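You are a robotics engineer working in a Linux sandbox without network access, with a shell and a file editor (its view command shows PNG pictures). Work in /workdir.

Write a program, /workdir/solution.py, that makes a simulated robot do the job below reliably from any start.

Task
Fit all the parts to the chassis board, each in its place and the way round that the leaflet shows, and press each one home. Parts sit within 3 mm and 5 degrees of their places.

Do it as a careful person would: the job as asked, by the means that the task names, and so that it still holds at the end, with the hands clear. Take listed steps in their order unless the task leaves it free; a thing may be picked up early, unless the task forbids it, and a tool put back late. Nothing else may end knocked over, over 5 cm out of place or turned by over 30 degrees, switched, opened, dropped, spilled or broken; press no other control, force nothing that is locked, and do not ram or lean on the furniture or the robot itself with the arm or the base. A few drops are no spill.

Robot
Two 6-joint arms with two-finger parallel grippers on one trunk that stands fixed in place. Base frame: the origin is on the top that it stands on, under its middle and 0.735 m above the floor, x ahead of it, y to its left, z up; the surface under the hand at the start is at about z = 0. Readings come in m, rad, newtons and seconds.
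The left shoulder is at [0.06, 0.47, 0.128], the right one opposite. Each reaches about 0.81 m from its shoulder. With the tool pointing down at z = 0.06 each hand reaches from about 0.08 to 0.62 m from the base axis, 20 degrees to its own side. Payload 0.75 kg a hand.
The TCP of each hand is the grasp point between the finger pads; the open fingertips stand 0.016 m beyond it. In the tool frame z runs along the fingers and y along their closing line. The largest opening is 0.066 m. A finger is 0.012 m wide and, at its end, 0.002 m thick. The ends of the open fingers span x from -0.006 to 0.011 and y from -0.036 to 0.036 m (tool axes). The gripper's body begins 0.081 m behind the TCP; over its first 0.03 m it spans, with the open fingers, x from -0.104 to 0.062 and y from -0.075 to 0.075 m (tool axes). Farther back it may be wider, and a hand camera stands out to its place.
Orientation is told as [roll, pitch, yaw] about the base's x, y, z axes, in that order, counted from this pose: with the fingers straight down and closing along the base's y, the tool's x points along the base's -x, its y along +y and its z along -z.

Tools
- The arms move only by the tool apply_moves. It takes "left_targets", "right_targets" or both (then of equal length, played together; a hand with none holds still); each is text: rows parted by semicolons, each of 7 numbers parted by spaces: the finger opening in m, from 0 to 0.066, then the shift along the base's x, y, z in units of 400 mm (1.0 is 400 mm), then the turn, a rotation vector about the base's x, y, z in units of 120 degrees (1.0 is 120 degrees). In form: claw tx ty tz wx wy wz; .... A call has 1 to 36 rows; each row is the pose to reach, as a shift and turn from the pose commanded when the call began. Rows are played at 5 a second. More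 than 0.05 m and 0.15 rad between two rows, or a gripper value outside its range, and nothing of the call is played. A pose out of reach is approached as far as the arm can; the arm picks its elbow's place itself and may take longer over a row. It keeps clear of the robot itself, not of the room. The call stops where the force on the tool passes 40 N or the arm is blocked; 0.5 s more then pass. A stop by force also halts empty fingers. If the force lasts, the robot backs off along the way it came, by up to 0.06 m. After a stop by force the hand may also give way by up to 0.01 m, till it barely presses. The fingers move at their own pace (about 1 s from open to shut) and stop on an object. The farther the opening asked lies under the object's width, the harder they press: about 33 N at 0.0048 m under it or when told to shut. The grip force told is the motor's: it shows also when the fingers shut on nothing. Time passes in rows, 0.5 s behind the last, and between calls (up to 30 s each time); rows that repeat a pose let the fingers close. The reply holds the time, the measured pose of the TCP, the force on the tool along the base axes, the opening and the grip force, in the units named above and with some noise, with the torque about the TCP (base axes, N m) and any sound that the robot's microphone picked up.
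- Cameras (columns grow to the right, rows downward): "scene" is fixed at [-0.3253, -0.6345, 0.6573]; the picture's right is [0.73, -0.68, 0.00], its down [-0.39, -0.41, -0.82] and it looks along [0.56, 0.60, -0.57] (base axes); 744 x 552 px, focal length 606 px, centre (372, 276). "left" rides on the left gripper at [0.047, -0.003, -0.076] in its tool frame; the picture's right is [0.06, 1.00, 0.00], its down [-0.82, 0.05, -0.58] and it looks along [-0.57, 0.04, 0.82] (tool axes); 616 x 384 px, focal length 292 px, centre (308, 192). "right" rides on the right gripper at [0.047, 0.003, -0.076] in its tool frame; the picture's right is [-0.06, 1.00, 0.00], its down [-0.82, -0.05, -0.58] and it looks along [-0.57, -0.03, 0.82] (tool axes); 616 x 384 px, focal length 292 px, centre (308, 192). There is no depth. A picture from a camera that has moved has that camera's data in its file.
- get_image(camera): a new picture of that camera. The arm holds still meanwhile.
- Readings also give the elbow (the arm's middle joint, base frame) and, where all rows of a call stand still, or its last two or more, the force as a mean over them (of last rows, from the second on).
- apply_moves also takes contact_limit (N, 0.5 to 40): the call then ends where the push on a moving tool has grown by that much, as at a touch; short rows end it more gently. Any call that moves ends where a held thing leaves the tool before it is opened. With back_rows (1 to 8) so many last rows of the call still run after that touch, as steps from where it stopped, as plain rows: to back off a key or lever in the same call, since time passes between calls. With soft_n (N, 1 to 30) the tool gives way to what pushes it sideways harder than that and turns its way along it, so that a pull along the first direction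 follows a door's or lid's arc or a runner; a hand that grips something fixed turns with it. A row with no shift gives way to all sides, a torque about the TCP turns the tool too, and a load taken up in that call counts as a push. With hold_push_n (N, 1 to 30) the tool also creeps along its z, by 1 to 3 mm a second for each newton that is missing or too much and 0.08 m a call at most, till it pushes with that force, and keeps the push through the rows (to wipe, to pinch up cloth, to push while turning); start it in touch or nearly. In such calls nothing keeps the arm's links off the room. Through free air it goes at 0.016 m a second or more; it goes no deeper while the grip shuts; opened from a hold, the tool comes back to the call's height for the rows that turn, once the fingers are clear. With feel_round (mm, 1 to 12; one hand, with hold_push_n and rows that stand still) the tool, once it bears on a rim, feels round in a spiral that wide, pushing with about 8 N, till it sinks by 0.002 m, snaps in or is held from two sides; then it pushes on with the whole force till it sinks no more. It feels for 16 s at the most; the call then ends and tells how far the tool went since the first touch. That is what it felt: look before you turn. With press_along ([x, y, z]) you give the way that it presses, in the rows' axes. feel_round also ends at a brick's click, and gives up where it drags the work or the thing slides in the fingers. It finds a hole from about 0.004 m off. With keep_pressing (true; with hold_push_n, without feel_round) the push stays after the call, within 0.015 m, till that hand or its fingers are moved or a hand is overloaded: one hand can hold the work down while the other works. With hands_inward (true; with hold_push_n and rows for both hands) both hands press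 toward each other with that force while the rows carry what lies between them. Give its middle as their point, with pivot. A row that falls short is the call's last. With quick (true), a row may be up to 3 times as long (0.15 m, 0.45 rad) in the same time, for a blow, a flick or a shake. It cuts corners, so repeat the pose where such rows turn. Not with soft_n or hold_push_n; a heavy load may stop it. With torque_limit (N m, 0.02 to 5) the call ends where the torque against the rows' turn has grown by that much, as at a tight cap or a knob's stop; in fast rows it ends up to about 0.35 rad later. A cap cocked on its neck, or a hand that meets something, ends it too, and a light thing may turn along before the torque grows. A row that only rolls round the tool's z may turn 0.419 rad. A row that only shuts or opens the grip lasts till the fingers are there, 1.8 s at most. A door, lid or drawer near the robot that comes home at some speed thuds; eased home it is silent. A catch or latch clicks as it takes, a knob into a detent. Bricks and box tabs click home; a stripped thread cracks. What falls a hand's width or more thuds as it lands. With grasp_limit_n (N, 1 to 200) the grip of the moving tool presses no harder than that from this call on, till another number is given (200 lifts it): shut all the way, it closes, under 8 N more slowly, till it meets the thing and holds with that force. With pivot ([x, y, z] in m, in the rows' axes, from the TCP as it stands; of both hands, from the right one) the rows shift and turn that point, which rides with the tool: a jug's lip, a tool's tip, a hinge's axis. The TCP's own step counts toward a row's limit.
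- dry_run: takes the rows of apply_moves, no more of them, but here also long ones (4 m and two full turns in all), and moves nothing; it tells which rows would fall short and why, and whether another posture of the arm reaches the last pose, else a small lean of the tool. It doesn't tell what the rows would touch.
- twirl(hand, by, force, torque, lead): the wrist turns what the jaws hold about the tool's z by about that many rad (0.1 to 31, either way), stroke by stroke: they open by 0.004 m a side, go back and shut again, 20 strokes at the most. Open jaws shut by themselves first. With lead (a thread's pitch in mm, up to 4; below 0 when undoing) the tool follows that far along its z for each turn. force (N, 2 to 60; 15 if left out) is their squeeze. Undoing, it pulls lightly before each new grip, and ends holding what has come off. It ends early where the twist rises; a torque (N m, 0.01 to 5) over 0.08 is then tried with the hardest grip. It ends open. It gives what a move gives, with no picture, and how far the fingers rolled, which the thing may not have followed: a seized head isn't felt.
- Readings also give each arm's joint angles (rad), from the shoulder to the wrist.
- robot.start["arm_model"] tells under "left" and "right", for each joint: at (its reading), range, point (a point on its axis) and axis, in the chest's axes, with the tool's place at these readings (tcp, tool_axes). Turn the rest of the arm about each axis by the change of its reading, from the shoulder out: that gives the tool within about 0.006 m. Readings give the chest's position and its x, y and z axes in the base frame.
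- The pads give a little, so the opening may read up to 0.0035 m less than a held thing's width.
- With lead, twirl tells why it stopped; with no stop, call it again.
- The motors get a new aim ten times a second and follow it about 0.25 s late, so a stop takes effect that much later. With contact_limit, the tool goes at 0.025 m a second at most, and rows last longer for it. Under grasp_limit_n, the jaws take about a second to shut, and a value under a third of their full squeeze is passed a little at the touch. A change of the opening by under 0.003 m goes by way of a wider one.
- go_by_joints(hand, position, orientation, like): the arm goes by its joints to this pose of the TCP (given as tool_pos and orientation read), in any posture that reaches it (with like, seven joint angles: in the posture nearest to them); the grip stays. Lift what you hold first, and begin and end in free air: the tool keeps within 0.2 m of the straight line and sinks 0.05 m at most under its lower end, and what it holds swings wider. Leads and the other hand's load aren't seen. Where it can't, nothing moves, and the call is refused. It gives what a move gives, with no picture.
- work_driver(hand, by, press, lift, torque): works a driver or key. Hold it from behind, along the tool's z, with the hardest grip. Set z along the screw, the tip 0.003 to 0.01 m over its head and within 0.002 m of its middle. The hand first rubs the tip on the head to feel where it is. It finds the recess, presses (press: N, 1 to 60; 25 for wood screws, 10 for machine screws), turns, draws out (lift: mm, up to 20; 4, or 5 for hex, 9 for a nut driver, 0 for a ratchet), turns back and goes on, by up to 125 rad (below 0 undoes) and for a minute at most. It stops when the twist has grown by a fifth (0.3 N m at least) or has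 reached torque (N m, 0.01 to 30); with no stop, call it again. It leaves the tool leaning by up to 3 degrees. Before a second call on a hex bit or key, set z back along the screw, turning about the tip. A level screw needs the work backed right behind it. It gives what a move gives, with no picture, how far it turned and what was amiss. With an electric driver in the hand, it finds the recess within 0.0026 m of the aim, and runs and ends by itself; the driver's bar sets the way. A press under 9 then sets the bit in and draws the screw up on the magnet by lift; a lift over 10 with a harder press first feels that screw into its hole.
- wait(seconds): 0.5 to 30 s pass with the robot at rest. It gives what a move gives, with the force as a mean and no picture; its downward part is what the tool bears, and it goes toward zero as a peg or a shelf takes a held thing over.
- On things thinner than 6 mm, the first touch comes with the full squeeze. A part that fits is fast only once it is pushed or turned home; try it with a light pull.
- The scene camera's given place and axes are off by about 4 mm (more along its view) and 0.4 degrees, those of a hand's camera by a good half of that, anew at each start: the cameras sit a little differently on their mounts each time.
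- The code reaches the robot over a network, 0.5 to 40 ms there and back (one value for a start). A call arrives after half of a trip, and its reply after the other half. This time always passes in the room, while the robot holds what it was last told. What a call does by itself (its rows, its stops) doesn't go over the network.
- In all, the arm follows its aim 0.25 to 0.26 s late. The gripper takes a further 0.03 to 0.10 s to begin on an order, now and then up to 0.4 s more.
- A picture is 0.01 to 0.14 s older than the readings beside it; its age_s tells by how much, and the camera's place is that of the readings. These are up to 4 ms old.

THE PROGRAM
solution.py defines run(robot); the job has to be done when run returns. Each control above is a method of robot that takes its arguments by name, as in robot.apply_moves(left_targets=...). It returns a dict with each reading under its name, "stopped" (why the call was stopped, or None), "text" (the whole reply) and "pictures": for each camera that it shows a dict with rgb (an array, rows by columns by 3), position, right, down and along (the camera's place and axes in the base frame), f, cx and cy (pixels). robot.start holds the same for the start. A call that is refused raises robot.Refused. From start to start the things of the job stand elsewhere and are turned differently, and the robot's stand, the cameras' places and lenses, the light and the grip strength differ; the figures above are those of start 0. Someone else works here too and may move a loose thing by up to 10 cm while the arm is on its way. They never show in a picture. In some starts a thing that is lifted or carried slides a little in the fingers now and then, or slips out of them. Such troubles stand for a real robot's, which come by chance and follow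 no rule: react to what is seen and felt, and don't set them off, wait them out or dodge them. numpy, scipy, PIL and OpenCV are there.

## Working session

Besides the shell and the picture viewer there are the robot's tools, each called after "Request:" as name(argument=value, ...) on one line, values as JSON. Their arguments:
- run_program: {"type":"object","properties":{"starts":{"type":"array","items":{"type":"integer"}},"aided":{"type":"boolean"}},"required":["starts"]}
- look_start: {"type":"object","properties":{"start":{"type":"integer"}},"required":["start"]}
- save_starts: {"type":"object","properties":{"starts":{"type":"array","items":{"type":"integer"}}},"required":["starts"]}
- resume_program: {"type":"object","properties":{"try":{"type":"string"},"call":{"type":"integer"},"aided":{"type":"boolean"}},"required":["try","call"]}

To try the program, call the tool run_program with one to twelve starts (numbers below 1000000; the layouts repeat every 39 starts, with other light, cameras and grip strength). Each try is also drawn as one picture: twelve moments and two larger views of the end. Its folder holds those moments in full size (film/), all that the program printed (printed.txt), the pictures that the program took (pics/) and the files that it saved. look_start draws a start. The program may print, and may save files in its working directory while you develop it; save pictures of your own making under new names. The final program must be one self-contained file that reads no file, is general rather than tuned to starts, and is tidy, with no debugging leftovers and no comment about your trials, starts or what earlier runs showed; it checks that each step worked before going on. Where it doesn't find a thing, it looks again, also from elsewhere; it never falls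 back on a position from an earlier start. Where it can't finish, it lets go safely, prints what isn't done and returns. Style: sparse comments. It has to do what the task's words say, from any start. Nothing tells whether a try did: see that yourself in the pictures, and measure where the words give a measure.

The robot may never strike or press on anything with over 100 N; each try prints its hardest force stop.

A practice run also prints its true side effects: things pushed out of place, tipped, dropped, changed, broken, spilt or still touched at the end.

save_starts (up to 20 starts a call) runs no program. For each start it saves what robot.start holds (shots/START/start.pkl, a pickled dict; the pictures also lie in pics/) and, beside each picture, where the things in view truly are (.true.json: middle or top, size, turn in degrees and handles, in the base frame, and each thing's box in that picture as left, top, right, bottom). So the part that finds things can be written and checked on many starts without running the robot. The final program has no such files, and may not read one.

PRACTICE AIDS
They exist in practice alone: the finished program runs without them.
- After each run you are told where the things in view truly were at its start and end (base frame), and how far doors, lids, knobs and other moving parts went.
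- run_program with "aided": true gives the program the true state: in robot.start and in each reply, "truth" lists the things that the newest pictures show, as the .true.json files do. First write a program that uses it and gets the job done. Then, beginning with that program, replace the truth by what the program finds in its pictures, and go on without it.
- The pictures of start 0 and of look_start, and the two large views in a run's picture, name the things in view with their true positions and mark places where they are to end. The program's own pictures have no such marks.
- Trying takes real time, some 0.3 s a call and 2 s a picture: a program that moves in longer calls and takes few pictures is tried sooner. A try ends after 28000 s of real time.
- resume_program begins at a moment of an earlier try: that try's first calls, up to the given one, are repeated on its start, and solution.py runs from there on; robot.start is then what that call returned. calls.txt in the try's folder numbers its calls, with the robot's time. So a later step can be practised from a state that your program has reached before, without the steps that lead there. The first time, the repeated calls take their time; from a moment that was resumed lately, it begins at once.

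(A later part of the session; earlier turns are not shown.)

```bash
cd /workdir; cat src/25_parts.py src/27_room.py
```

```text
class Part(Model):
    """Its origin lies between its pins or over its plug, on the underside of its body."""

    def __init__(self, name, seat, solids, symmetric=False):
        super().__init__(solids)
        self.name, self.seat, self.symmetric = name, shift(np.array(seat) * MM), symmetric
        self.body_centre = UP * self.high / 2


def pins(spacing):
    return [cylinder('pin', 2, (x, 0), 0.6, (-5.4, 0)) for x in (-spacing / 2, spacing / 2)]


def card(colour, seat, chip_x, chip_z, can_x):
    resistors = [cylinder('brass', 0, (-2.5, 30), 1.5, (x - 3, x + 3)) for x in (-15, 0, 15)]
    return Part(colour + ' card', (seat, 74, 6), [
        box(colour, 25, 1, (7, 45.7)), box('cream', 26, 4, (0, 7), 0.6), *resistors,
        box('black', (chip_x - 9, chip_x + 9), (-3.5, -1), (chip_z - 3, chip_z + 3), 0.4),
        box('silver', (can_x - 4, can_x + 4), (-5, -1), (11, 19), 0.8), box('cream', 22, 2.5, (-6, 0))])


def heat_sink(colour, seat):
    fins = [box(colour, (x - 0.7, x + 0.7), (-2.5, 8), (0, 40)) for x in np.linspace(-13.3, 13.3, 6)]
    return Part(colour + ' heat sink', (seat, 22, 0), [
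        box(colour, 14, (-4, -2.5), (0, 40)), box('black', 7.5, (-8.6, -4), (6.5, 25), 0.6),
        cylinder('mirror', 1, (0, 22), 2.4, (-9.2, -8.6)), *fins, *pins(22)])


def capacitor(colour, seat, r, height):
    return Part(colour + ' capacitor', (seat, -32, 0), [
        cylinder(colour, 2, (0, 0), r, (0, height), 1),
        cylinder('silver', 2, (0, 0), r - 1.6, (height, height + 0.1)),
        box('cream', 0.35 * r, (-r - 0.4, 1.5 - r), (1, height)), *pins(10)])


def chip(name, seat, half):
    return Part(name, seat, [
        box('black', half, 7, (4, 8)), cylinder('cream', 2, (5 - half, 0), 2.8, (8, 8.2)),
        box('legs', half - 2.2, 7, (0, 4)), box('mirror', half - 2, 6.2, (-6, 0), 0.4)])


STEPS = [
    [card('green', -100, -12, 17, 16), card('red', -36, 10, 20, -14), card('blue', 28, -6, 23, 8),
     card('yellow', 92, 12, 18, -16)],
    [Part('flyback transformer', (-104, 22, 0), [
        box('black', 21, 16, (0, 6), 1.4), cylinder('black', 2, (-4, 0), 15, (6, 46)),
        box('black', (13, 20.4), 6, (6, 46)), box('black', (-7, 20.4), 6, (46, 52)),
        box('black', (-12.8, 1.2), (-18.5, -12), (9, 38.5), 0.8), cylinder('red', 2, (-10.7, 0), 3, (46, 54.3)),
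        cylinder('cream', 1, (-5.6, 17.6), 3, (-19.6, -18.5)), cylinder('cream', 1, (-5.6, 30.4), 3, (-19.6, -18.5)),
        *pins(30)]),
     heat_sink('silver', -50)],
    [Part('yellow transformer', (0, 22, 0), [
        box('black', 17, 14, (0, 4), 0.8), box('black', 17, 6, (4, 32), 0.4),
        box('yellow', 12, (6, 13), (8, 28), 2.5), box('yellow', 12, (-13, -6), (8, 28), 2.5), *pins(26)], True),
     heat_sink('gold', 50),
     Part('tuner', (104, 8, 6), [
         box('mirror', 8, 27, (0, 40), 0.6), box('cream', 4.5, 15, (40, 40.3)),
         cylinder('brass', 1, (0, 30), 4.5, (-35.5, -27)), box('cream', 4, 22, (-6, 0), 0.4)])],
    [capacitor('blue', -108, 12, 38), capacitor('brown', -62, 10, 28),
     Part('delay line', (-14, -30, 0), [
         box('teal', 17, 4.5, (0, 28), 1.2), box('cream', 12, 3.5, (28, 28.1)), *pins(24)], True),
     chip('long chip', (48, -30, 6), 26)],
    [Part('mains choke', (-108, -74, 0), [
        box('black', 12, 9, (0, 3.2), 0.8), box('black', 12, 3, (3.2, 22.3), 0.6),
        cylinder('copper', 0, (0, 12.6), 8, (-7.6, -0.8)), cylinder('copper', 0, (0, 12.6), 8, (0.8, 7.6)),
        *pins(16)], True),
     Part('fuse carrier', (-62, -74, 6), [
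         box('black', 13.5, 5.5, (0, 8), 0.8), box('red', 9, 3, (8, 16), 1.2), box('cream', 11, 3, (-6, 0), 0.4)], True),
     Part('relay', (-16, -74, 0), [
         box('azure', 10, 8, (0, 21), 1), box('cream', 6.5, 4.6, (21, 21.2)), *pins(13)], True),
     Part('thermistor', (26, -74, 0), [
         box('cream', 9, 7, (0, 18), 1.2), cylinder('black', 2, (0, 0), 3, (18, 18.2)), *pins(10)], True),
     chip('short chip', (84, -72, 6), 18)],
]
PARTS = [part for step in STEPS for part in step]


def finger(side):
    """Cross sections along the tool's z; y counts from the pad."""
    cuts = ((16, -3.5, 7, 0, 2), (-2, -8.5, 12, 0, 10), (-30, -18, 18, 3.5, 22), (-48, -24, 27, 5.5, 26), (-70, -20, 20, 6, 28))
    rings = [[(x, side * y, z) for x in (x0, x1) for y in (y0, y1)] for z, x0, x1, y0, y1 in cuts]
    return Model([Solid('robot', a + b) for a, b in zip(rings, rings[1:])], 2.5 * MM)


FINGERS = {side: finger(side) for side in (-1, 1)}
PALM = Model([box('robot', (-22, 20), 77, (-100, -70)), box('robot', (-38, 31), 32, (-100, -84)),
              box('robot', (-38, 22), 25, (-200, -100)), box('robot', (-112, -38), 24, (-144, -88))], 8 * MM)
CAMERA_BODY = Model([box('robot', (31, 60), 14, (-94, -71))], 4 * MM)
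LINKS = [Model([box('robot', (-65, 35), 45, (-30, 335))], 12 * MM), Model([box('robot', 32, 42, (-30, 330))], 12 * MM)]
FIXTURES = [(Model([cylinder('robot', 2, (60, y), 112, (0, 30)), cylinder('robot', 2, (60, y), 78, (30, 150))]), pose())
            for y in (-470, 470)] + [(Model([cylinder('robot', 2, (0, 0), 58, (0, 700))]), pose())]
BOUNDS = [(Model([box('unknown', x, y, (-50, 900))]), pose())
          for x, y in (((700, 1000), 1000), ((-400, -20), 1000), (1000, (760, 1300)), (1000, (-1300, -760)))]
TABLE = Model([box('wood', (-200, 720), 900, (-20, 0))])
POCKETS = ((-350, 92, 12, 4), (-210, 92, 4, 23), (-350, 10, 17, 7.5), (-280, 10, 17, 2), (-210, 10, 7, 2),
           (-280, -72, 14, 2), (-210, -72, 13, 2), (280, 92, 10, 2), (350, 92, 15, 2), (280, 10, 7, 2),
           (350, 10, 7, 2), (210, -72, 25, 7.5), (280, -72, 13, 2), (350, -72, 8.5, 2),
           (-280, 92, 23, 3.5), (-350, -72, 23, 3.5), (210, 92, 23, 3.5), (210, 10, 23, 3.5))
MAT = Model([*[box('pocket', (x - a, x + a), (y - b, y + b), (24, 24.1)) for x, y, a, b in POCKETS],
             box('mat', 400, 150, (11.8, 12)), box('ply', 400, 150, (0, 11.8)),
             box('foam', (-386, -174), (-110, 130), (12, 24)), box('foam', (174, 386), (-110, 130), (12, 24))], 6 * MM)
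LEAFLET = Model([Solid('paper', [(x, y, z) for x in (-205, 205) for y, z in ((0, 0), (153.5, 266), (200, 0))])], 6 * MM)
SOCKETS = ((-100, 74, 24, 4.7), (-36, 74, 24, 4.7), (28, 74, 24, 4.7), (92, 74, 24, 4.7), (104, 8, 6, 24),
           (48, -30, 26, 8.2), (84, -72, 18, 8.2), (-62, -74, 13.2, 5.2))
CHASSIS = Model([box('pcb', (-137, 129), 100, (-1.6, 0)),
                 box('rail', (-147, -137), 105, (-27, 4), 1), box('rail', (129, 139), 105, (-27, 4), 1),
                 box('rail', (-137, 129), (-103, -96), (-27, -9), 1), box('rail', (-137, 129), (96, 103), (-27, -9), 1),
                 *[box('black', (x - a, x + a), (y - b, y + b), (0, 6)) for x, y, a, b in SOCKETS]], 4 * MM)


def printed_marks(part):
    (x0, y0, _), (x1, y1, _) = at(part.seat, part.low) / MM - 1.3, at(part.seat, part.high) / MM + 1.3
    marks = [box('silk', (x - 0.5, x + 0.5), (y0, y1), (0, 0.05)) for x in (x0, x1)]
    marks += [box('silk', (x0, x1), (y - 0.5, y + 0.5), (0, 0.05)) for y in (y0, y1)]
    for solid in part.solids:
        if MATERIALS[solid.material] == 'pin':
            centre = at(part.seat, solid.corners.mean(0))[:2] / MM
            marks += [cylinder('silk', 2, centre, 2.7, (0, 0.05)), cylinder('hole', 2, centre, 1.3, (0.05, 0.1))]
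    return marks


PRINT = Model([CHASSIS.solids[0], *[mark for part in PARTS for mark in printed_marks(part)]], 3 * MM)
OUTLINE = Model([box('silk', (-137, 129), 100, (-0.1, 0)),
                 *[box('hole', (x - a, x + a), (y - b, y + b), (3, 3.1)) for x, y, a, b in SOCKETS]], 5 * MM)
BOARD_HEIGHT = 0.039
```

```bash
cd /workdir; cat src/30_views.py src/35_search.py src/40_furniture.py
```

```text
# ---------------------------------------------------------------- pictures

WIDTH, HEIGHT, FOCAL = 616, 384, 291.5
LENS = np.array([[FOCAL, 0, (WIDTH - 1) / 2], [0, FOCAL, (HEIGHT - 1) / 2], [0, 0, 1]])
CAST = np.float32([0.6, 0.14, 0.08])
HALF_RAYS = np.stack(np.meshgrid(np.arange(0.5, WIDTH, 2), np.arange(0.5, HEIGHT, 2), 1), -1)[:, :, 0] @ np.linalg.inv(LENS).T


def pixels(points):
    return points[..., :2] / np.maximum(points[..., 2:], 1e-4) * FOCAL + LENS[:2, 2]


def pixel_motion(points):
    """Derivative of the pixels by the points, in the camera's frame."""
    J = np.zeros(points.shape[:-1] + (2, 3))
    J[..., 0, 0] = J[..., 1, 1] = 1
    J[..., 2] = -points[..., :2] / points[..., 2:]
    return J * FOCAL / points[..., 2:, None]


def sample(image, uv, method=cv2.INTER_LINEAR):
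    if not uv.size:
        return np.zeros(uv.shape[:-1] + image.shape[2:], image.dtype)
    grid = np.clip(uv, -1000, 5000).astype(np.float32).reshape(len(uv), -1, 2)
    return cv2.remap(image, grid, None, method, borderMode=cv2.BORDER_REPLICATE).reshape(uv.shape[:-1] + image.shape[2:])


def draw(camera, things, depth, material):
    for model, T in things:
        M = inv(camera) @ T
        for solid in model.solids:
            corners = apply(M, solid.corners)
            uv = pixels(corners) / 2
            (x0, y0), (x1, y1) = np.clip([uv.min(0), uv.max(0) + 2], 0, [WIDTH / 2, HEIGHT / 2]).astype(int)
            if x1 > x0 and y1 > y0 and corners[:, 2].max() > 0:
                window = np.s_[y0:y1, x0:x1]
                t = solid.hit(inv(M)[:3, 3], HALF_RAYS[window].reshape(-1, 3) @ M[:3, :3]).reshape(y1 - y0, -1)
                nearer = (t < depth[window]) & (t > 0)
                depth[window][nearer], material[window][nearer] = t[nearer], solid.material


class View:
    """A picture with the depth and the material that the known things have in it."""

    def __init__(self, rgb, camera, things, slack=0.3 * MM):
        self.rgb, self.camera, self.slack = rgb.astype(np.float32), camera, slack
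        self.depth = np.full(HALF_RAYS.shape[:2], 9, np.float32)
        self.material = np.zeros(HALF_RAYS.shape[:2], np.uint8)
        draw(camera, things, self.depth, self.material)
        self.nearest = cv2.erode(self.depth, np.ones((3, 3)), borderValue=0)

    @cached_property
    def tints(self):
        tints = tint(cv2.GaussianBlur(self.rgb, (0, 0), 0.7))
        known = np.isin(self.material, [MATERIALS.index(m) for m in ('wood', 'mat', 'foam')]) & (self.depth < 0.5)
        if known.sum() > 1500:
            tints -= np.median(tints[::2, ::2][known] - TINT_TABLE[self.material[known], :3], 0).clip(-CAST, CAST)
        return tints

    @cached_property
    def background(self):
        """How well the known things explain each pixel."""
        total = 0.3 * likelihood(self.tints, 0) + 0.02
        for material in np.unique(self.material):
            near = cv2.resize(cv2.dilate(np.uint8(self.material == material), np.ones((3, 3))), (WIDTH, HEIGHT)) > 0
            total[near] += likelihood(self.tints[near], material)
        return total

    def sees(self, points, tolerance=4 * MM):
        free = sample(self.nearest, pixels(points) / 2 - 0.25, cv2.INTER_NEAREST)
        return (points[..., 2] > 0.03) & (points[..., 2] * 0.98 < free + tolerance)

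    def find_edges(self, model, T, reach):
        """Searches across each edge of the model for the likeliest edge of the picture."""
        M = inv(self.camera) @ T
        point, along, distinct, owner = model.visible_edges(inv(M)[:3, 3])
        seen = self.sees(apply(M, point))
        point, along, distinct, owner = point[seen], along[seen], distinct[seen], owner[seen]
        local = apply(M, point)
        motion = pixel_motion(local) @ M[:3, :3]
        tangent = (motion @ along[..., None])[..., 0]
        length, tangent = norm(tangent), unit(tangent)
        normal = tangent[:, ::-1] * (1, -1)
        steps = np.arange(-2 * reach - 1.5, 2 * reach + 1.6, 0.5)
        line = pixels(local)[:, None] + steps[:, None] * normal[:, None]
        profile = sum(sample(self.rgb, line + k * tangent[:, None], cv2.INTER_CUBIC) for k in (-1.5, -0.5, 0.5, 1.5)) / 4
        change = profile[:, 3:] - profile[:, :-3]
        slope = norm(change) * (change.sum(-1) * model.sheen[owner, None] >= 0)
        contrast = slope / (norm(profile[:, 3:] + profile[:, :-3]) / 2 + 40)
        before, peak, after = slope[:, :-2], slope[:, 1:-1], slope[:, 2:]
        offset = steps[1:-4] + 0.75 + 0.25 * (after - before) / np.maximum(2 * peak - before - after, 1e-6)
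        strength = (contrast ** 2 / (contrast ** 2 + 0.1 ** 2))[:, 1:-1] * ((peak >= before) & (peak > after))
        best = np.arange(len(point)), (strength * np.exp(-0.5 * (offset / reach) ** 2)).argmax(1)
        pull = (normal[:, None] @ motion)[:, 0]
        return point, pull, np.clip(offset[best], -99, 99), strength[best], length * distinct, normal, owner


def refine(model, T, views, reaches=(4, 3, 2, 1.5, 1, 1), doubt=(0.01,) * 3 + (0.3,) * 3):
    return fit_edges(model, T, views, reaches, doubt)[0]


def fit_edges(model, T, views, reaches, doubt):
    """Moves the model onto the pictures' edges, each of which may shift by its slack: pose and covariance."""
    start, shifts = T, np.zeros((len(views), 2))
    slack = [FOCAL * v.slack / norm(at(T, model.centre) - v.camera[:3, 3]) for v in views]
    prior = 1 / np.r_[doubt, np.repeat(slack, 2)] ** 2
    for reach in reaches:
        rows, errors, weights = [], [], []
        for k, view in enumerate(views):
            point, pull, offset, strength, length, normal, _ = view.find_edges(model, T, reach)
            J = np.zeros((len(point), len(prior)))
            J[:, :3], J[:, 3:6], J[:, 6 + 2 * k:8 + 2 * k] = pull, np.cross(point - model.centre, pull), normal
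            rows.append(J)
            errors.append(offset)
            weights.append(strength * length / reach ** 2)
        J, error, weight = map(np.concatenate, (rows, errors, weights))
        drift = np.r_[log6(about(-model.centre, inv(start) @ T)), 0 * shifts.ravel()]
        step = np.r_[np.zeros(6), shifts.ravel()]
        for scale in (1, 0.6, 0.4):
            w = weight / (1 + ((error - J @ step) / (scale * reach)) ** 2)
            step = np.linalg.solve(J.T * w @ J + np.diag(prior), J.T * w @ error - prior * drift)
        T, shifts = T @ about(model.centre, exp6(step[:6])), step[6:].reshape(-1, 2)
    return T, np.linalg.inv(J.T * w @ J + np.diag(prior))[:6, :6]


def edge_support(model, T, views):
    """The share of the model's edges that the pictures show, and their length in pixels."""
    offset, strength, length = map(np.concatenate, zip(*[v.find_edges(model, T, 1.5)[2:5] for v in views]))
    return length @ ((strength > 0.15) & (abs(offset) < 1.3)) / (length.sum() + 1), length.sum()


# ---------------------------------------------------------------- the pose of a part

SIGHT_LINES = sphere_points(240)
ATTITUDES = facing(sphere_points(100)[:, None], np.arange(16) * np.pi / 8).reshape(-1, 3, 3)
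QUARTER_TURNS = Rotation.create_group('O').as_matrix()
EDGE_NORMALS = np.float32([(np.cos(a), np.sin(a)) for a in np.arange(8) * np.pi / 8])
HALF_TURN = pose(turn(2, np.pi))


def spread_evenly(weights, count):
    """Indices drawn by weight, in an order in which every beginning is a fair sample too."""
    total = np.cumsum(weights)
    return np.searchsorted(total, (np.arange(0.5, count) * 0.618034 % 1) * total[-1])


@lru_cache(None)
def templates(part):
    rows = []
    for line in SIGHT_LINES:
        point, along, distinct, _ = part.visible_edges(part.centre + 0.16 * line)
        face, area, material = part.visible_faces(part.centre + 0.16 * line)
        length = norm(np.cross(along, line)) * distinct
        e, f = spread_evenly(length, 96), spread_evenly(area, 48)
        rows.append((np.r_[point[e], face[f]] - part.centre, unit(along[e]), length.sum(), area.sum(), material[f]))
    *shapes, material = map(np.array, zip(*rows))
    used, channel = np.unique(material, return_inverse=True)
    return *map(np.float32, shapes), used, channel.reshape(material.shape)


def colour_vote(tints, background, material):
    own = likelihood(tints, material) + 0.05 * likelihood(tints, 0) + 0.6 * background * (material in SHINY)
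    return np.log(own / background + 1e-9).clip(-3, 3) / 3


def merit(part, edges, faces):
    return edges / part.radius + 5 * faces / part.radius ** 2


class Crop:
    """Tables that tell, round one place in a view, how each edge or face point fits and where it is drawn."""
    SIZE, BLURS = 96, (7, 3.5, 1.7)

    def __init__(self, view, part, centre, radius):
        n, self.part, self.eye = self.SIZE, part, view.camera[:3, 3]
        self.axes = facing(unit(centre - self.eye), 0.0)
        self.focal = n / 2 * norm(centre - self.eye) / radius
        line = (np.arange(n) + 0.5 - n / 2) / self.focal
        rays = np.stack(np.meshgrid(line, line, 1), -1)[:, :, 0] @ self.axes.T @ view.camera[:3, :3]
        uv = pixels(rays)
        self.free = sample(view.nearest, uv / 2 - 0.25, cv2.INTER_NEAREST) / rays[..., 2].clip(0.1) + 8 * MM
        clear = self.free > norm(centre - self.eye) - radius
        colours = [colour_vote(sample(view.tints, uv), sample(view.background, uv), m) * clear
                   for m in templates(part)[4]]
        rgb = cv2.GaussianBlur(sample(view.rgb, uv), (0, 0), 0.7)
        gx, gy = np.gradient(rgb, axis=(1, 0)) / (norm(rgb) + 40)[..., None]
        across = np.array([norm(c * gx + s * gy) for c, s in EDGE_NORMALS])
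        near = cv2.GaussianBlur(cv2.dilate(np.max(colours, 0), np.ones((5, 5))), (0, 0), 1.5)
        edges = across ** 2 / (across ** 2 + 0.05 ** 2) * (across / (across.max(0) + 1e-9)) ** 6 * clear
        edges *= np.clip(0.8 + 0.6 * near, 0, 1)
        self.votes = np.float32([*(edges - 0.25), *colours]).ravel()
        self.pulls = []
        for blur in self.BLURS:
            soft = np.array([cv2.GaussianBlur(a, (0, 0), blur) for a in (*edges, *np.clip(colours, 0, 1))])
            pull = np.stack(np.gradient(np.log(soft + 0.01), axis=(2, 1)), -1) * blur ** 2
            normal = unit(pull)
            normal[:8] = EDGE_NORMALS[:, None, None]
            top = soft[8:].max((1, 2), keepdims=True) + 0.01
            weight = np.r_[soft[:8] / (soft[:8] + 0.6 / blur), top * (1 - soft[8:] / top) ** 2 * soft[8:] / (soft[8:] + 0.01)]
            table = np.concatenate([normal, dot(pull, normal)[..., None], weight[..., None]], -1)
            self.pulls.append(np.float32(table).reshape(-1, 4))

    def look_up(self, R, centre, count, level):
        points, along, length, area, _, channel = templates(self.part)
        k = ((self.eye - centre)[:, None] @ R @ SIGHT_LINES.T)[:, 0].argmax(1)
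        to_crop = np.float32(R.transpose(0, 2, 1) @ self.axes)
        arms = points[:, np.r_[:count, 96:96 + count // 2]][k] @ to_crop
        local = arms + np.float32((centre - self.eye) @ self.axes)[:, None]
        tangent = along[k, :count] @ to_crop
        bins = np.rint(np.arctan2(tangent[..., 0], -tangent[..., 1]) * (8 / np.pi)).astype(int) % 8
        scale = np.float32(self.focal) / local[..., 2]
        x, y = [(local[..., i] * scale + self.SIZE / 2).astype(int).clip(0, self.SIZE - 1) for i in (0, 1)]
        seen = local[..., 2] < self.free[y, x]
        index = (np.c_[bins, 8 + channel[k, :count // 2]] * self.SIZE + y) * self.SIZE + x
        votes = self.votes[index] * seen
        nx, ny, error, weight = np.moveaxis(self.pulls[level].take(index, 0), -1, 0)
        ax, ay, az = np.moveaxis(arms, -1, 0)
        J = np.stack([nx, ny, -(nx * ax + ny * ay) / local[..., 2], -az * ny, az * nx, ax * ny - ay * nx], 1)
        weighted, spin = J * (weight * seen)[:, None], np.kron(np.eye(2), self.axes)
        score = merit(self.part, votes[:, :count].mean(1) * length[k], votes[:, count:].mean(1) * area[k])
        return score, spin @ (weighted @ J.transpose(0, 2, 1)) @ spin.T, spin @ (weighted @ (error / scale)[..., None])


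def evidence(part, T, view):
    """How well the view bears the pose out, and the most that it could."""
    point, _, offset, strength, length, _, _ = view.find_edges(part, T, 1.5)
    M = inv(view.camera) @ T
    length = length * apply(M, point)[:, 2] / FOCAL
    face, area, material = part.visible_faces(inv(M)[:3, 3])
    local = apply(M, face)
    area = area * view.sees(local)
    tints, background = sample(view.tints, pixels(local)), sample(view.background, pixels(local))
    faces = sum(area[material == m] @ colour_vote(tints, background, m)[material == m] for m in np.unique(material))
    edges = length @ (strength * np.exp(-0.5 * (offset / 1.2) ** 2) - 0.25)
    return np.array([merit(part, edges, faces), merit(part, 0.75 * length.sum(), area.sum())])


def pose_gap(part, A, B):
    twins = (B, B @ HALF_TURN) if part.symmetric else (B,)
    turned = np.min([angle_between(A, twin) for twin in twins], 0)
    return norm(at(A, part.centre) - at(B, part.centre)) / part.radius + turned


def distinct_poses(part, poses, scores, count, gap):
    chosen, scores = [], np.array(scores, float)
    while len(chosen) < count and scores.max() > -np.inf:
        chosen.append(scores.argmax())
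        scores[pose_gap(part, poses, poses[chosen[-1]]) < gap] = -np.inf
    return chosen


def descend(part, crops, poses, levels, count):
    R, centre = poses[:, :3, :3], at(poses, part.centre)
    damping = np.diag([1, 1, 1] + [0.2 * part.radius ** 2] * 3) * 0.01 * count
    for level in levels:
        _, H, g = map(sum, zip(*[crop.look_up(R, centre, count, level) for crop in crops]))
        step = 1.4 * np.linalg.solve(H + damping, g)[..., 0]
        R, centre = rotation(step[:, 3:]) @ R, centre + step[:, :3]
    return pose(R, centre - R @ part.centre), sum(crop.look_up(R, centre, count, 0)[0] for crop in crops)


def rough_poses(part, views, centre, doubt, count=8):
    crops = [Crop(view, part, centre, part.radius + doubt) for view in views]
    attitudes = ATTITUDES[np.arange(len(ATTITUDES)) % 16 < (8 if part.symmetric else 16)]
    poses, scores = descend(part, crops, pose(attitudes, centre - attitudes @ part.centre), (0, 0, 1, 1), 24)
    poses, scores = descend(part, crops, poses[distinct_poses(part, poses, scores, 160, 0.2)], (1, 1, 2, 2), 48)
    best = poses[distinct_poses(part, poses, scores, 30, 0.25)]
    spins = np.r_[about(part.body_centre, pose(QUARTER_TURNS)), pose(turn(2, np.arange(0.4, 6, 0.4)))]
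    poses = np.r_[best, (best[:3, None] @ spins).reshape(-1, 4, 4)]
    poses, scores = descend(part, crops, poses, (1, 2, 2, 2), 96)
    chosen = distinct_poses(part, poses, scores, count, 0.3)
    return poses[chosen], scores[chosen] / len(views)


# ---------------------------------------------------------------- chassis, mat and leaflet

CELL = 4 * MM
FLOOR = np.stack(np.meshgrid(np.arange(0, 0.7, CELL), np.arange(-0.7, 0.7, CELL), 0, indexing='ij'), -1)[:, :, 0]
ON_TABLE = (0.01, 0.01, 1e-5, 1e-5, 1e-5, 0.05)


def looks_like(view, name):
    rivals = sum(likelihood(view.tints, MATERIALS.index(m)) for m in ('unknown', 'wood', 'mat'))
    return cv2.medianBlur(np.uint8(likelihood(view.tints, MATERIALS.index(name)) > rivals), 5)


def from_above(view, image, height):
    points = apply(inv(view.camera), FLOOR + height * UP)
    return sample(np.float32(image), pixels(points)) * view.sees(points)


def match_plan(plan, model, values, yaws, height):
    """For each yaw, the place where the model's footprint best covers the plan, and how well."""
    n = int(model.radius / CELL) + 3
    found = []
    for yaw in yaws:
        stamp = np.zeros((2 * n + 1, 2 * n + 1), np.float32)
        for solid in model.solids:
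            corners = np.int32(np.rint((solid.corners @ turn(2, yaw).T)[:, 1::-1] / CELL)) + n
            cv2.fillConvexPoly(stamp, cv2.convexHull(corners), values.get(MATERIALS[solid.material], 0))
        fit = cv2.filter2D(plan, -1, stamp, borderType=cv2.BORDER_CONSTANT)
        found.append((fit.max(), pose(turn(2, yaw), FLOOR.reshape(-1, 3)[fit.argmax()] + height * UP)))
    return [T for _, T in sorted(found, key=lambda pair: -pair[0])]


def find_chassis(view, guess=None):
    """The chassis as this one picture shows it, with the covariance, or None."""
    mask = looks_like(view, 'pcb')
    plain = copy.copy(view)
    plain.rgb = cv2.GaussianBlur(np.float32(np.dstack([mask] * 3)) * 150 + 50, (0, 0), 1)
    if guess is None:
        guess = match_plan(from_above(view, 2.0 * mask - 1, BOARD_HEIGHT), OUTLINE, {'silk': 1, 'hole': -2},
                           np.arange(0, 2 * np.pi, 0.1), BOARD_HEIGHT)[0]
    for start, nudge in itertools.product((guess, guess @ about(OUTLINE.centre, HALF_TURN)), (0, 0.02, -0.02)):
        T = refine(OUTLINE, shift(nudge * UP) @ start, [plain], (30, 20, 14, 10, 7, 5, 4), (0.02,) * 3 + (0.07,) * 3)
        T, covariance = fit_edges(PRINT, T, [view], (5, 4, 3, 2, 1.5, 1.5), (0.02,) * 3 + (0.07,) * 3)
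        share, length = edge_support(PRINT, T, [view])
        if share > 0.6 and length > 1200:
            return T, covariance
    return None


def find_mat(views):
    plan = np.sign(sum(from_above(v, 2.0 * looks_like(v, 'foam') - 1, MAT.high[2]) for v in views))
    T = match_plan(plan, MAT, {'foam': 1}, np.arange(-0.3, 0.31, 0.02) - np.pi / 2, 0)[0]
    return refine(MAT, T, views, (8, 5, 3, 2, 1.5), ON_TABLE)


def find_leaflet(mat, views):
    fits = [refine(LEAFLET, mat @ shift((0, y, 0)), views, (8, 6, 4, 3, 2, 1.5), ON_TABLE) for y in (0.155, 0.165, 0.175)]
    return max(fits, key=lambda T: np.prod(edge_support(LEAFLET, T, views)))
```

```bash
cd /workdir; cat src/50_arm.py src/60_bench.py dev/x1.py dev/wrap.py build.py
```

```text
# ---------------------------------------------------------------- an arm

OPEN = 0.066
ERROR_SPREAD = np.r_[[0.015] * 3, [0.04] * 3, [0.003] * 3, [0.008] * 3, 0.0012, 0.0012, 0.004, [0.003] * 3]
FRICTION = np.array([4.7, 11.7, 8.8, 2.5, 2.3, 6.4]) / 1000
SOFTNESS = np.array([0, 2.45, 2.65, 9.5, 6, 5]) / 1000


def camera_pose(picture):
    u, _, v = np.linalg.svd(np.array([picture['right'], picture['down'], picture['along']]).T)
    return pose(u @ v, picture['position'])


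def adjoint(T):
    R = T[:3, :3]
    return np.block([[R, np.cross(T[:3, 3], R.T).T], [0 * R, R]])


def fingers(tool, opening):
    return [(model, tool @ shift((0, side * opening / 2, 0))) for side, model in FINGERS.items()]


def hand(tool, opening):
    return fingers(tool, opening) + [(PALM, tool), (CAMERA_BODY, tool)]


def hand_cloud(opening, fine=False):
    clouds = [PALM.cloud(0.025), CAMERA_BODY.cloud(0.02)]
    for model, T in fingers(pose(), opening):
        clouds.append(apply(T, model.cloud(0.008 if fine else 0.012)))
        if fine:
            clouds.append(apply(T, model.cloud(0.003)[model.cloud(0.003)[:, 2] > -0.008]))
    return np.concatenate(clouds)


class Arm:
    """Joint angles are those that the motors read; poses are true ones once the errors are known."""

    def __init__(self, name, start):
        self.name, self.side = name, 1 if name == 'left' else -1
        self.shoulder = shift((0.06, 0.47 * self.side, 0.128))
        self.errors = np.zeros(18)
        self.read(start)
        self.mount_reading = inv(self.reading) @ camera_pose(start['pictures'][name])
        self.command = pose(DOWN, self.reading[:3, 3] + 0.0085 * UP)
        self.opening, self.part, self.grip = OPEN, None, None

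    def read(self, reply):
        roll, pitch, yaw = reply[self.name + '_orientation']
        self.reading = pose(turn(2, yaw) @ turn(1, pitch) @ turn(0, roll) @ DOWN, reply[self.name + '_tool_pos'])
        self.q = solve_joints(inv(self.shoulder) @ self.reading)
        self.width, self.force = reply[self.name + '_width'], np.array(reply[self.name + '_ft_force'])

    def joints_of_picture(self, picture):
        return solve_joints(inv(self.shoulder) @ camera_pose(picture) @ inv(self.mount_reading))

    @property
    def base(self):
        return self.shoulder @ exp6(self.errors[6:12])

    @property
    def mount(self):
        return self.mount_reading @ exp6(self.errors[12:])

    @property
    def tool(self):
        return self.tool_at(self.q)

    def tool_at(self, q):
        return self.base @ chain(q + self.errors[:6])[2]

    def joints_for(self, tool):
        return solve_joints(inv(self.base) @ tool) - self.errors[:6]

    def links(self, q):
        axes, points, _ = chain(q + self.errors[:6])
        poses = []
        for a, b in ((points[..., 0, :], points[..., 2, :]), (points[..., 2, :], points[..., 4, :])):
            y, z = axes[..., 1, :], unit(b - a)
            poses.append(self.base @ pose(np.stack([np.cross(y, z), y, z], -1), a))
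        return list(zip(LINKS, poses))

    def load(self):
        return [(self.part, self.tool @ self.grip)] if self.part else []

    def body(self):
        return hand(self.tool, self.width) + self.links(self.q)

    def room(self, q, things, cloud=None):
        """Clearance of hand, load and forearm in each of the postures."""
        if cloud is None:
            cloud = hand_cloud(self.width)
            if self.part:
                cloud = np.r_[cloud, apply(self.grip, self.part.cloud(0.008))]
        points = apply(self.tool_at(q), cloud)
        (upper, upper_pose), (fore, fore_pose) = self.links(q)
        own = clearance(apply(inv(upper_pose), points), [(upper, pose())])
        return np.minimum(own, clearance(np.concatenate([points, apply(fore_pose, fore.cloud(0.04))], -2), things))

    def route(self, goal, things, margin=0.02):
        """Postures from here to the goal with free straight ways between them, or None."""
        ends = np.array([self.q, goal])
        tools, tight = self.tool_at(ends), self.room(ends, things) - 0.002

        def free(postures):
            away = abs(postures[:, None] - ends).max(-1)
            return self.room(postures, things) >= np.minimum(margin, (tight + 0.04 * away).min(-1))

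        def open_between(a, b):
            return free(np.linspace(a, b, int(abs(a - b) @ (25, 25, 25, 12, 12, 7)) + 3)).all()

        if open_between(*ends):
            return ends
        rng = np.random.default_rng(0)
        lifts = [shift(d * UP) @ tools @ shift(-b * UP) for d in (0, 0.04, 0.1, 0.16) for b in (0, 0.04, 0.1) if d or b]
        near = self.joints_for(np.concatenate(lifts))
        mixed = self.q + (goal - self.q) * rng.uniform(-0.3, 1.3, (150, 6)).clip(0, 1) + rng.normal(0, 0.25, (150, 6))
        nodes = np.r_[near, mixed - rng.random((150, 1)) * (0, 0.7, 0, 0, 0, 0)]
        nodes = np.r_[ends, nodes[(joint_room(nodes) > 0) & free(nodes)]]
        cost = norm((nodes[:, None] - nodes) * (1, 1, 1, 0.5, 0.5, 0.3)) + 0.1
        cost[0, 1], checked = np.inf, set()
        for _ in range(300):
            before, path = dijkstra(cost, indices=0, return_predecessors=True)[1], [1]
            while path[0] > 0:
                path.insert(0, before[path[0]])
            if path[0] < 0:
                break
            for i, j in zip(path, path[1:]):
                if (i, j) not in checked and not open_between(nodes[i], nodes[j]):
                    cost[i, j] = np.inf
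                    cost[:, j] += 0.1
                    cost[i] += 0.1
                    break
                checked.add((i, j))
            else:
                return nodes[path]
        return None


def calibrate(arms, sightings, chassis):
    """Fits the arms' errors and the chassis' place to sightings: (arm, q, chassis in camera, covariance)."""
    for rounds in range(8):
        A = np.diag(np.r_[ERROR_SPREAD, ERROR_SPREAD, 1, 1, 1] ** -2.0)
        b = -A @ np.r_[arms[0].errors, arms[1].errors, 0, 0, 0]
        for arm, q, seen, covariance in sightings:
            k, to_board = 18 * arms.index(arm), inv(chassis @ shift(PRINT.centre))
            axes, points, _ = chain(q + arm.errors[:6])
            camera = arm.tool_at(q) @ arm.mount
            J = np.zeros((6, 39))
            J[:, k:k + 6] = adjoint(to_board @ arm.base) @ np.c_[np.cross(points, axes), axes].T
            J[:, k + 6:k + 18] = np.c_[adjoint(to_board @ arm.base), adjoint(to_board @ camera)]
            J[:, 36:] = -adjoint(to_board @ chassis)[:, (0, 1, 5)]
            error = -log6(about(-PRINT.centre, inv(chassis) @ camera @ seen))
            jitter = adjoint(to_board @ camera) * np.repeat([0.00015, 0.0006], 3)
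            W = np.linalg.inv(covariance + jitter @ jitter.T)
            W /= 1 + (rounds > 1) * (error @ W @ error) / 20
            A, b = A + J.T @ W @ J, b + J.T @ W @ error
        step = np.linalg.solve(A, b)
        arms[0].errors, arms[1].errors = arms[0].errors + step[:18], arms[1].errors + step[18:36]
        chassis = chassis @ pose(turn(2, step[38]), (*step[36:38], 0))
    return chassis


# ---------------------------------------------------------------- moving and looking

JOINT_STEP = np.array([0.065, 0.07, 0.08, 0.13, 0.12, 0.14])
UNSURVEYED = (Model([box('unknown', (0, 700), 700, (0, 85))]), pose())
UNSEEN_LEAFLET = (Model([Solid('unknown', [(x, y, z) for y in (-380, 380) for x, z in ((450, 0), (610, 280), (700, 0))])]),
                  pose())


class Trouble(Exception):
    pass


class Bench:
    """The two arms and what is known about the things round them."""

    def __init__(self, robot):
        self.robot, self.rng = robot, np.random.default_rng(1)
        self.arms = [Arm(name, robot.start) for name in ('left', 'right')]
        self.chassis = self.mat = self.leaflet = None
        self.keep_out = [UNSURVEYED, UNSEEN_LEAFLET]
        self.loose, self.fitted = {}, []

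    def other(self, arm):
        return self.arms[arm is self.arms[0]]

    def furniture(self):
        found = ((CHASSIS, self.chassis), (MAT, self.mat), (LEAFLET, self.leaflet), (TABLE, pose()))
        return [(model, T) for model, T in found[:4 if self.mat is not None else 1] if T is not None] + FIXTURES

    def scenery(self, but=None):
        parts = [*self.loose.items(), *[(part, self.chassis @ part.seat) for part in self.fitted]]
        return self.furniture() + [(part, T) for part, T in parts if part is not but]

    def obstacles(self, arm, but=None):
        other = self.other(arm)
        return self.scenery(but) + self.keep_out + BOUNDS + other.body() + (other.load() if other.part is not but else [])

    def send(self, arm, commands, **options):
        """Plays joint commands; returns the reason of a stop, if any."""
        poses = list(arm.shoulder @ chain(np.array(commands))[2])
        while poses:
            start, rows = arm.command, []
            while poses and len(rows) < 36 and angle_between(start, poses[0]) < 2:
                arm.command = poses.pop(0)
                spin = Rotation.from_matrix(arm.command[:3, :3] @ start[:3, :3].T).as_rotvec()
                rows.append((arm.opening, *(arm.command - start)[:3, 3] / 0.4, *spin / np.radians(120)))
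            text = '; '.join(' '.join(f'{value:.6f}' for value in row) for row in rows)
            reply = self.robot.apply_moves(**{arm.name + '_targets': text}, **options)
            for each in self.arms:
                each.read(reply)
            stop = reply['stopped'] or next((key for key in reply if 'out of reach' in key), None)
            if stop:
                arm.command = arm.reading
                return stop
        return None

    def follow(self, arm, postures, speed=1.0, **options):
        rows = [solve_joints(inv(arm.shoulder) @ arm.command)]
        for a, b in zip(postures, postures[1:]):
            goal = b - SOFTNESS * gravity_torque(b) + FRICTION * np.sign(b - a)
            for count in itertools.count(2):
                ramp = np.minimum(np.arange(count) + 1, np.arange(count, 0, -1)).clip(0, 3)
                leg = rows[-1] + np.r_[0, ramp.cumsum() / ramp.sum()][:, None] * (goal - rows[-1])
                tools = chain(leg)[2]
                if ((abs(np.diff(leg, axis=0)) <= JOINT_STEP).all() and angle_between(tools[1:], tools[:-1]).max() < 0.14
                        and norm(np.diff(tools[:, :3, 3], axis=0)).max() < 0.04 * speed):
                    break
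            rows += list(leg[1:])
        return self.send(arm, rows[1:] + rows[-1:], **options)

    def travel(self, arm, goal):
        for _ in range(3):
            postures = arm.route(goal, self.obstacles(arm))
            if postures is None:
                return False
            if not self.follow(arm, postures):
                return True
        return False

    def park(self, arm):
        return self.travel(arm, arm.joints_for(pose(DOWN, (0.3, 0.46 * arm.side, 0.22))))

    def shoot(self, arm):
        picture = self.robot.get_image(camera=arm.name)['pictures'][arm.name]
        arm.q = arm.joints_of_picture(picture)
        return Shot(np.asarray(picture['rgb']), arm, arm.q, arm.width, self.other(arm).body())

    def aim(self, arm, target, distance, preference, size=0.02):
        """Brings the camera to a free place with a clear sight of the target, from a preferred direction."""
        n = 4000
        lines = unit(self.rng.normal(size=(n, 3)))
        far = self.rng.uniform(1, 1.6, n)
        cameras = pose(facing(-lines, self.rng.uniform(0, 2 * np.pi, n)) @ turn(0, -0.25), target + lines * (far * distance)[:, None])
        q = arm.joints_for(cameras @ inv(arm.mount))
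        cost = 0.012 * abs((q - arm.q) / JOINT_STEP).max(1) + far - preference(lines) + 99 * (joint_room(q) < 0.03)
        order = np.argsort(cost)[:min(500, (cost < 50).sum())]
        order = order[arm.room(q[order], self.obstacles(arm)) > 0.018]
        spots = target + size * np.r_[EYE, -EYE[:2], [0 * UP]] * 0.6
        eyes = np.repeat(cameras[order, :3, 3], len(spots), 0)
        rays = np.tile(spots, (len(order), 1)) - eyes
        hidden = np.zeros(len(eyes), bool)
        for model, T in self.scenery() + self.other(arm).body():
            if not isinstance(model, Part) or norm(at(T, model.centre) - target) > 0.008:
                for solid in model.solids:
                    hidden |= solid.hit(apply(inv(T), eyes), rays @ T[:3, :3]) < 1
        for k in order[np.argsort(cost[order] + 1.5 * hidden.reshape(-1, len(spots)).mean(1))[:4]]:
            if self.travel(arm, q[k]):
                return True
        return False


class Shot:
    def __init__(self, rgb, arm, q, width, others):
        self.rgb, self.arm, self.q, self.width, self.others = rgb, arm, q, width, others

    def view(self, things, slack=0.3 * MM):
        tool = self.arm.tool_at(self.q)
        return View(self.rgb, tool @ self.arm.mount, things + self.others + fingers(tool, self.width), slack)


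def find_bearings(bench):
    """Calibrates both arms on the board and finds chassis, mat and leaflet; returns the pictures."""
    shots, sightings = [], []
    for arm in bench.arms:
        bench.park(bench.other(arm))
        taken = []
        for attempt in range(26):
            centre = np.array((0.33, 0.04 * arm.side, BOARD_HEIGHT)) if bench.chassis is None else bench.chassis[:3, 3]
            n, sure = 1500, min(len(taken), 4) / 4
            lines = unit(UP + bench.rng.uniform(-1, 1, (n, 3)) * (1, 1, 0) * (0.3 + 0.5 * sure))
            eyes = centre + bench.rng.uniform(-0.03, 0.03, (n, 3)) + lines * bench.rng.uniform(0.28 - 0.09 * sure, 0.3, (n, 1))
            q = arm.joints_for(pose(facing(-lines, bench.rng.uniform(0, 2 * np.pi, n)) @ turn(0, -0.25), eyes) @ inv(arm.mount))
            q = q[joint_room(q) > 0.05]
            q = q[arm.room(q, bench.obstacles(arm)) > 0.024]
            novelty = np.min([norm((q - old) * (3, 3, 3, 1, 1.5, 0.5)) for old in taken], 0) if taken else 0
            if not bench.travel(arm, q[np.argmax(novelty - 0.02 * abs((q - arm.q) / JOINT_STEP).max(1))]):
                continue
            shots.append(bench.shoot(arm))
            view = shots[-1].view([], 1e-6)
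            found = find_chassis(view, bench.chassis if len(taken) > 2 else None)
            if found:
                taken.append(arm.q)
                sightings.append((arm, arm.q, inv(view.camera) @ found[0], found[1]))
                if bench.chassis is None:
                    bench.chassis = level(found[0], BOARD_HEIGHT)
                bench.chassis = calibrate(bench.arms, sightings, bench.chassis)
                if len(taken) == 11:
                    break
        if len(taken) < 6:
            raise Trouble('the chassis board is not to be seen')
    bench.mat = find_mat([shot.view(bench.furniture()) for shot in shots])
    bench.leaflet = find_leaflet(bench.mat, [shot.view(bench.furniture()) for shot in shots])
    bench.keep_out = [UNSURVEYED]
    return shots


def level(T, height):
    return pose(turn(2, np.arctan2(T[1, 0], T[0, 0])), (*T[:2, 3], height))

def run(robot):
    b=Bench(robot); shots=find_bearings(b); b.keep_out=[]
    dbg('errors',[a.errors*1000 for a in b.arms],b.chassis[:2,3]*1000,b.mat[:2,3]*1000); note('cal',e=[a.errors for a in b.arms],ch=b.chassis)
    for arm in b.arms[::-1]:
        b.keep_out=[UNSURVEYED]; b.park(b.other(arm))
        T=pose(turn(2,-1.*arm.side)@DOWN,(.3,.08*arm.side,.15)); q=arm.joints_for(T); b.travel(arm,q)
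        c=q-SOFTNESS*gravity_torque(q)
        def st(tag,cmd): dbg(arm.name,tag,'t',robot.last['t'],'cmd',(cmd-c)*1000,'q',(arm.q-q)*1000,'F',arm.force)
        def wait(s,cmd): arm.read(robot.wait(seconds=s)); st('wait',cmd)
        for d in (40,-40):
            cmd=c+d*MM; b.send(arm,[c,cmd]); st('step',cmd)
            for s in (.5,1,3,10): wait(s,cmd)
        for d in (-34,-28,-22,-16,-12,-8,-6,-4,-3,-2,-1,0,10,20,16,12,8,4,0,-4,-8,-12,-14,-15,-16):
            cmd=c+d*MM; b.send(arm,[cmd,cmd]); st('inc',cmd)
        cmd=c+.03; r=b.send(arm,[c,cmd],contact_limit=.5); st('cl',cmd); print(robot.last['text'])
        cmd=solve_joints(inv(arm.shoulder)@arm.command); b.send(arm,[cmd,cmd]); st('hold',cmd); wait(2,cmd)
        for d in (40,-40):
            cmd=c+d*MM; b.send(arm,[c,cmd]); st('step',cmd); wait(.5,cmd)


import pickle, time, traceback, sys
np.set_printoptions(precision=2, suppress=True, linewidth=200)
LOG = []
def note(kind, **kw): LOG.append(('note', kind, kw))
def ncall(): return sum(e[0] != 'note' for e in LOG) - 1
def dbg(*a): print('[%d]' % ncall(), *a)
class Rec:
    def __init__(s, r): s.r = r; s.start = r.start; s.Refused = r.Refused; LOG.append(('start', {}, s.pack(r.start))); s.spent = 0
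    def pack(s, rep):
        rep = dict(rep); rep['pictures'] = {k: {**p, 'rgb': cv2.imencode('.webp', np.asarray(p['rgb']), [cv2.IMWRITE_WEBP_QUALITY, 101])[1] if 0 else cv2.imencode('.png', np.asarray(p['rgb']))[1]} for k, p in rep.get('pictures', {}).items()}; return rep
    def __getattr__(s, n):
        def f(**kw):
            t = time.time(); rep = getattr(s.r, n)(**kw); s.spent += time.time() - t; LOG.append((n, kw, s.pack(rep))); s.last = rep
            odd = {k: v for k, v in rep.items() if not k.startswith(('left_', 'right_', 'chest', 'left joints', 'right joints', 'stops so', 'stopped in')) and k not in ('text', 'truth', 'pictures', 't') and v}
            if odd: dbg('   reply', odd)
            return rep
        return f
_run = run
def run(robot):
    t = time.time(); r = Rec(robot)
    try: _run(r)
    except Exception: traceback.print_exc(file=sys.stdout)
    finally:
        pickle.dump(LOG, open('log.pkl', 'wb'))
        print('real %.0f in calls %.0f, calls %d pics %d sim %.0f' % (time.time() - t, r.spent, ncall(), sum(e[0] == 'get_image' for e in LOG), max(e[2].get('t', 0) for e in LOG)))
import glob,sys
s=''.join(open(f).read() for f in sorted(glob.glob('/workdir/src/*.py')))
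if sys.argv[1:]==['final']: s=''.join(l for l in s.splitlines(True) if not l.lstrip().startswith(('dbg(','note(')))
else: s+=''.join(open(f).read() for f in sys.argv[1:])+open('/workdir/dev/wrap.py').read()
compile(s,'solution.py','exec'); open('/workdir/solution.py','w').write(s); print(len(s.splitlines()),'lines')
```

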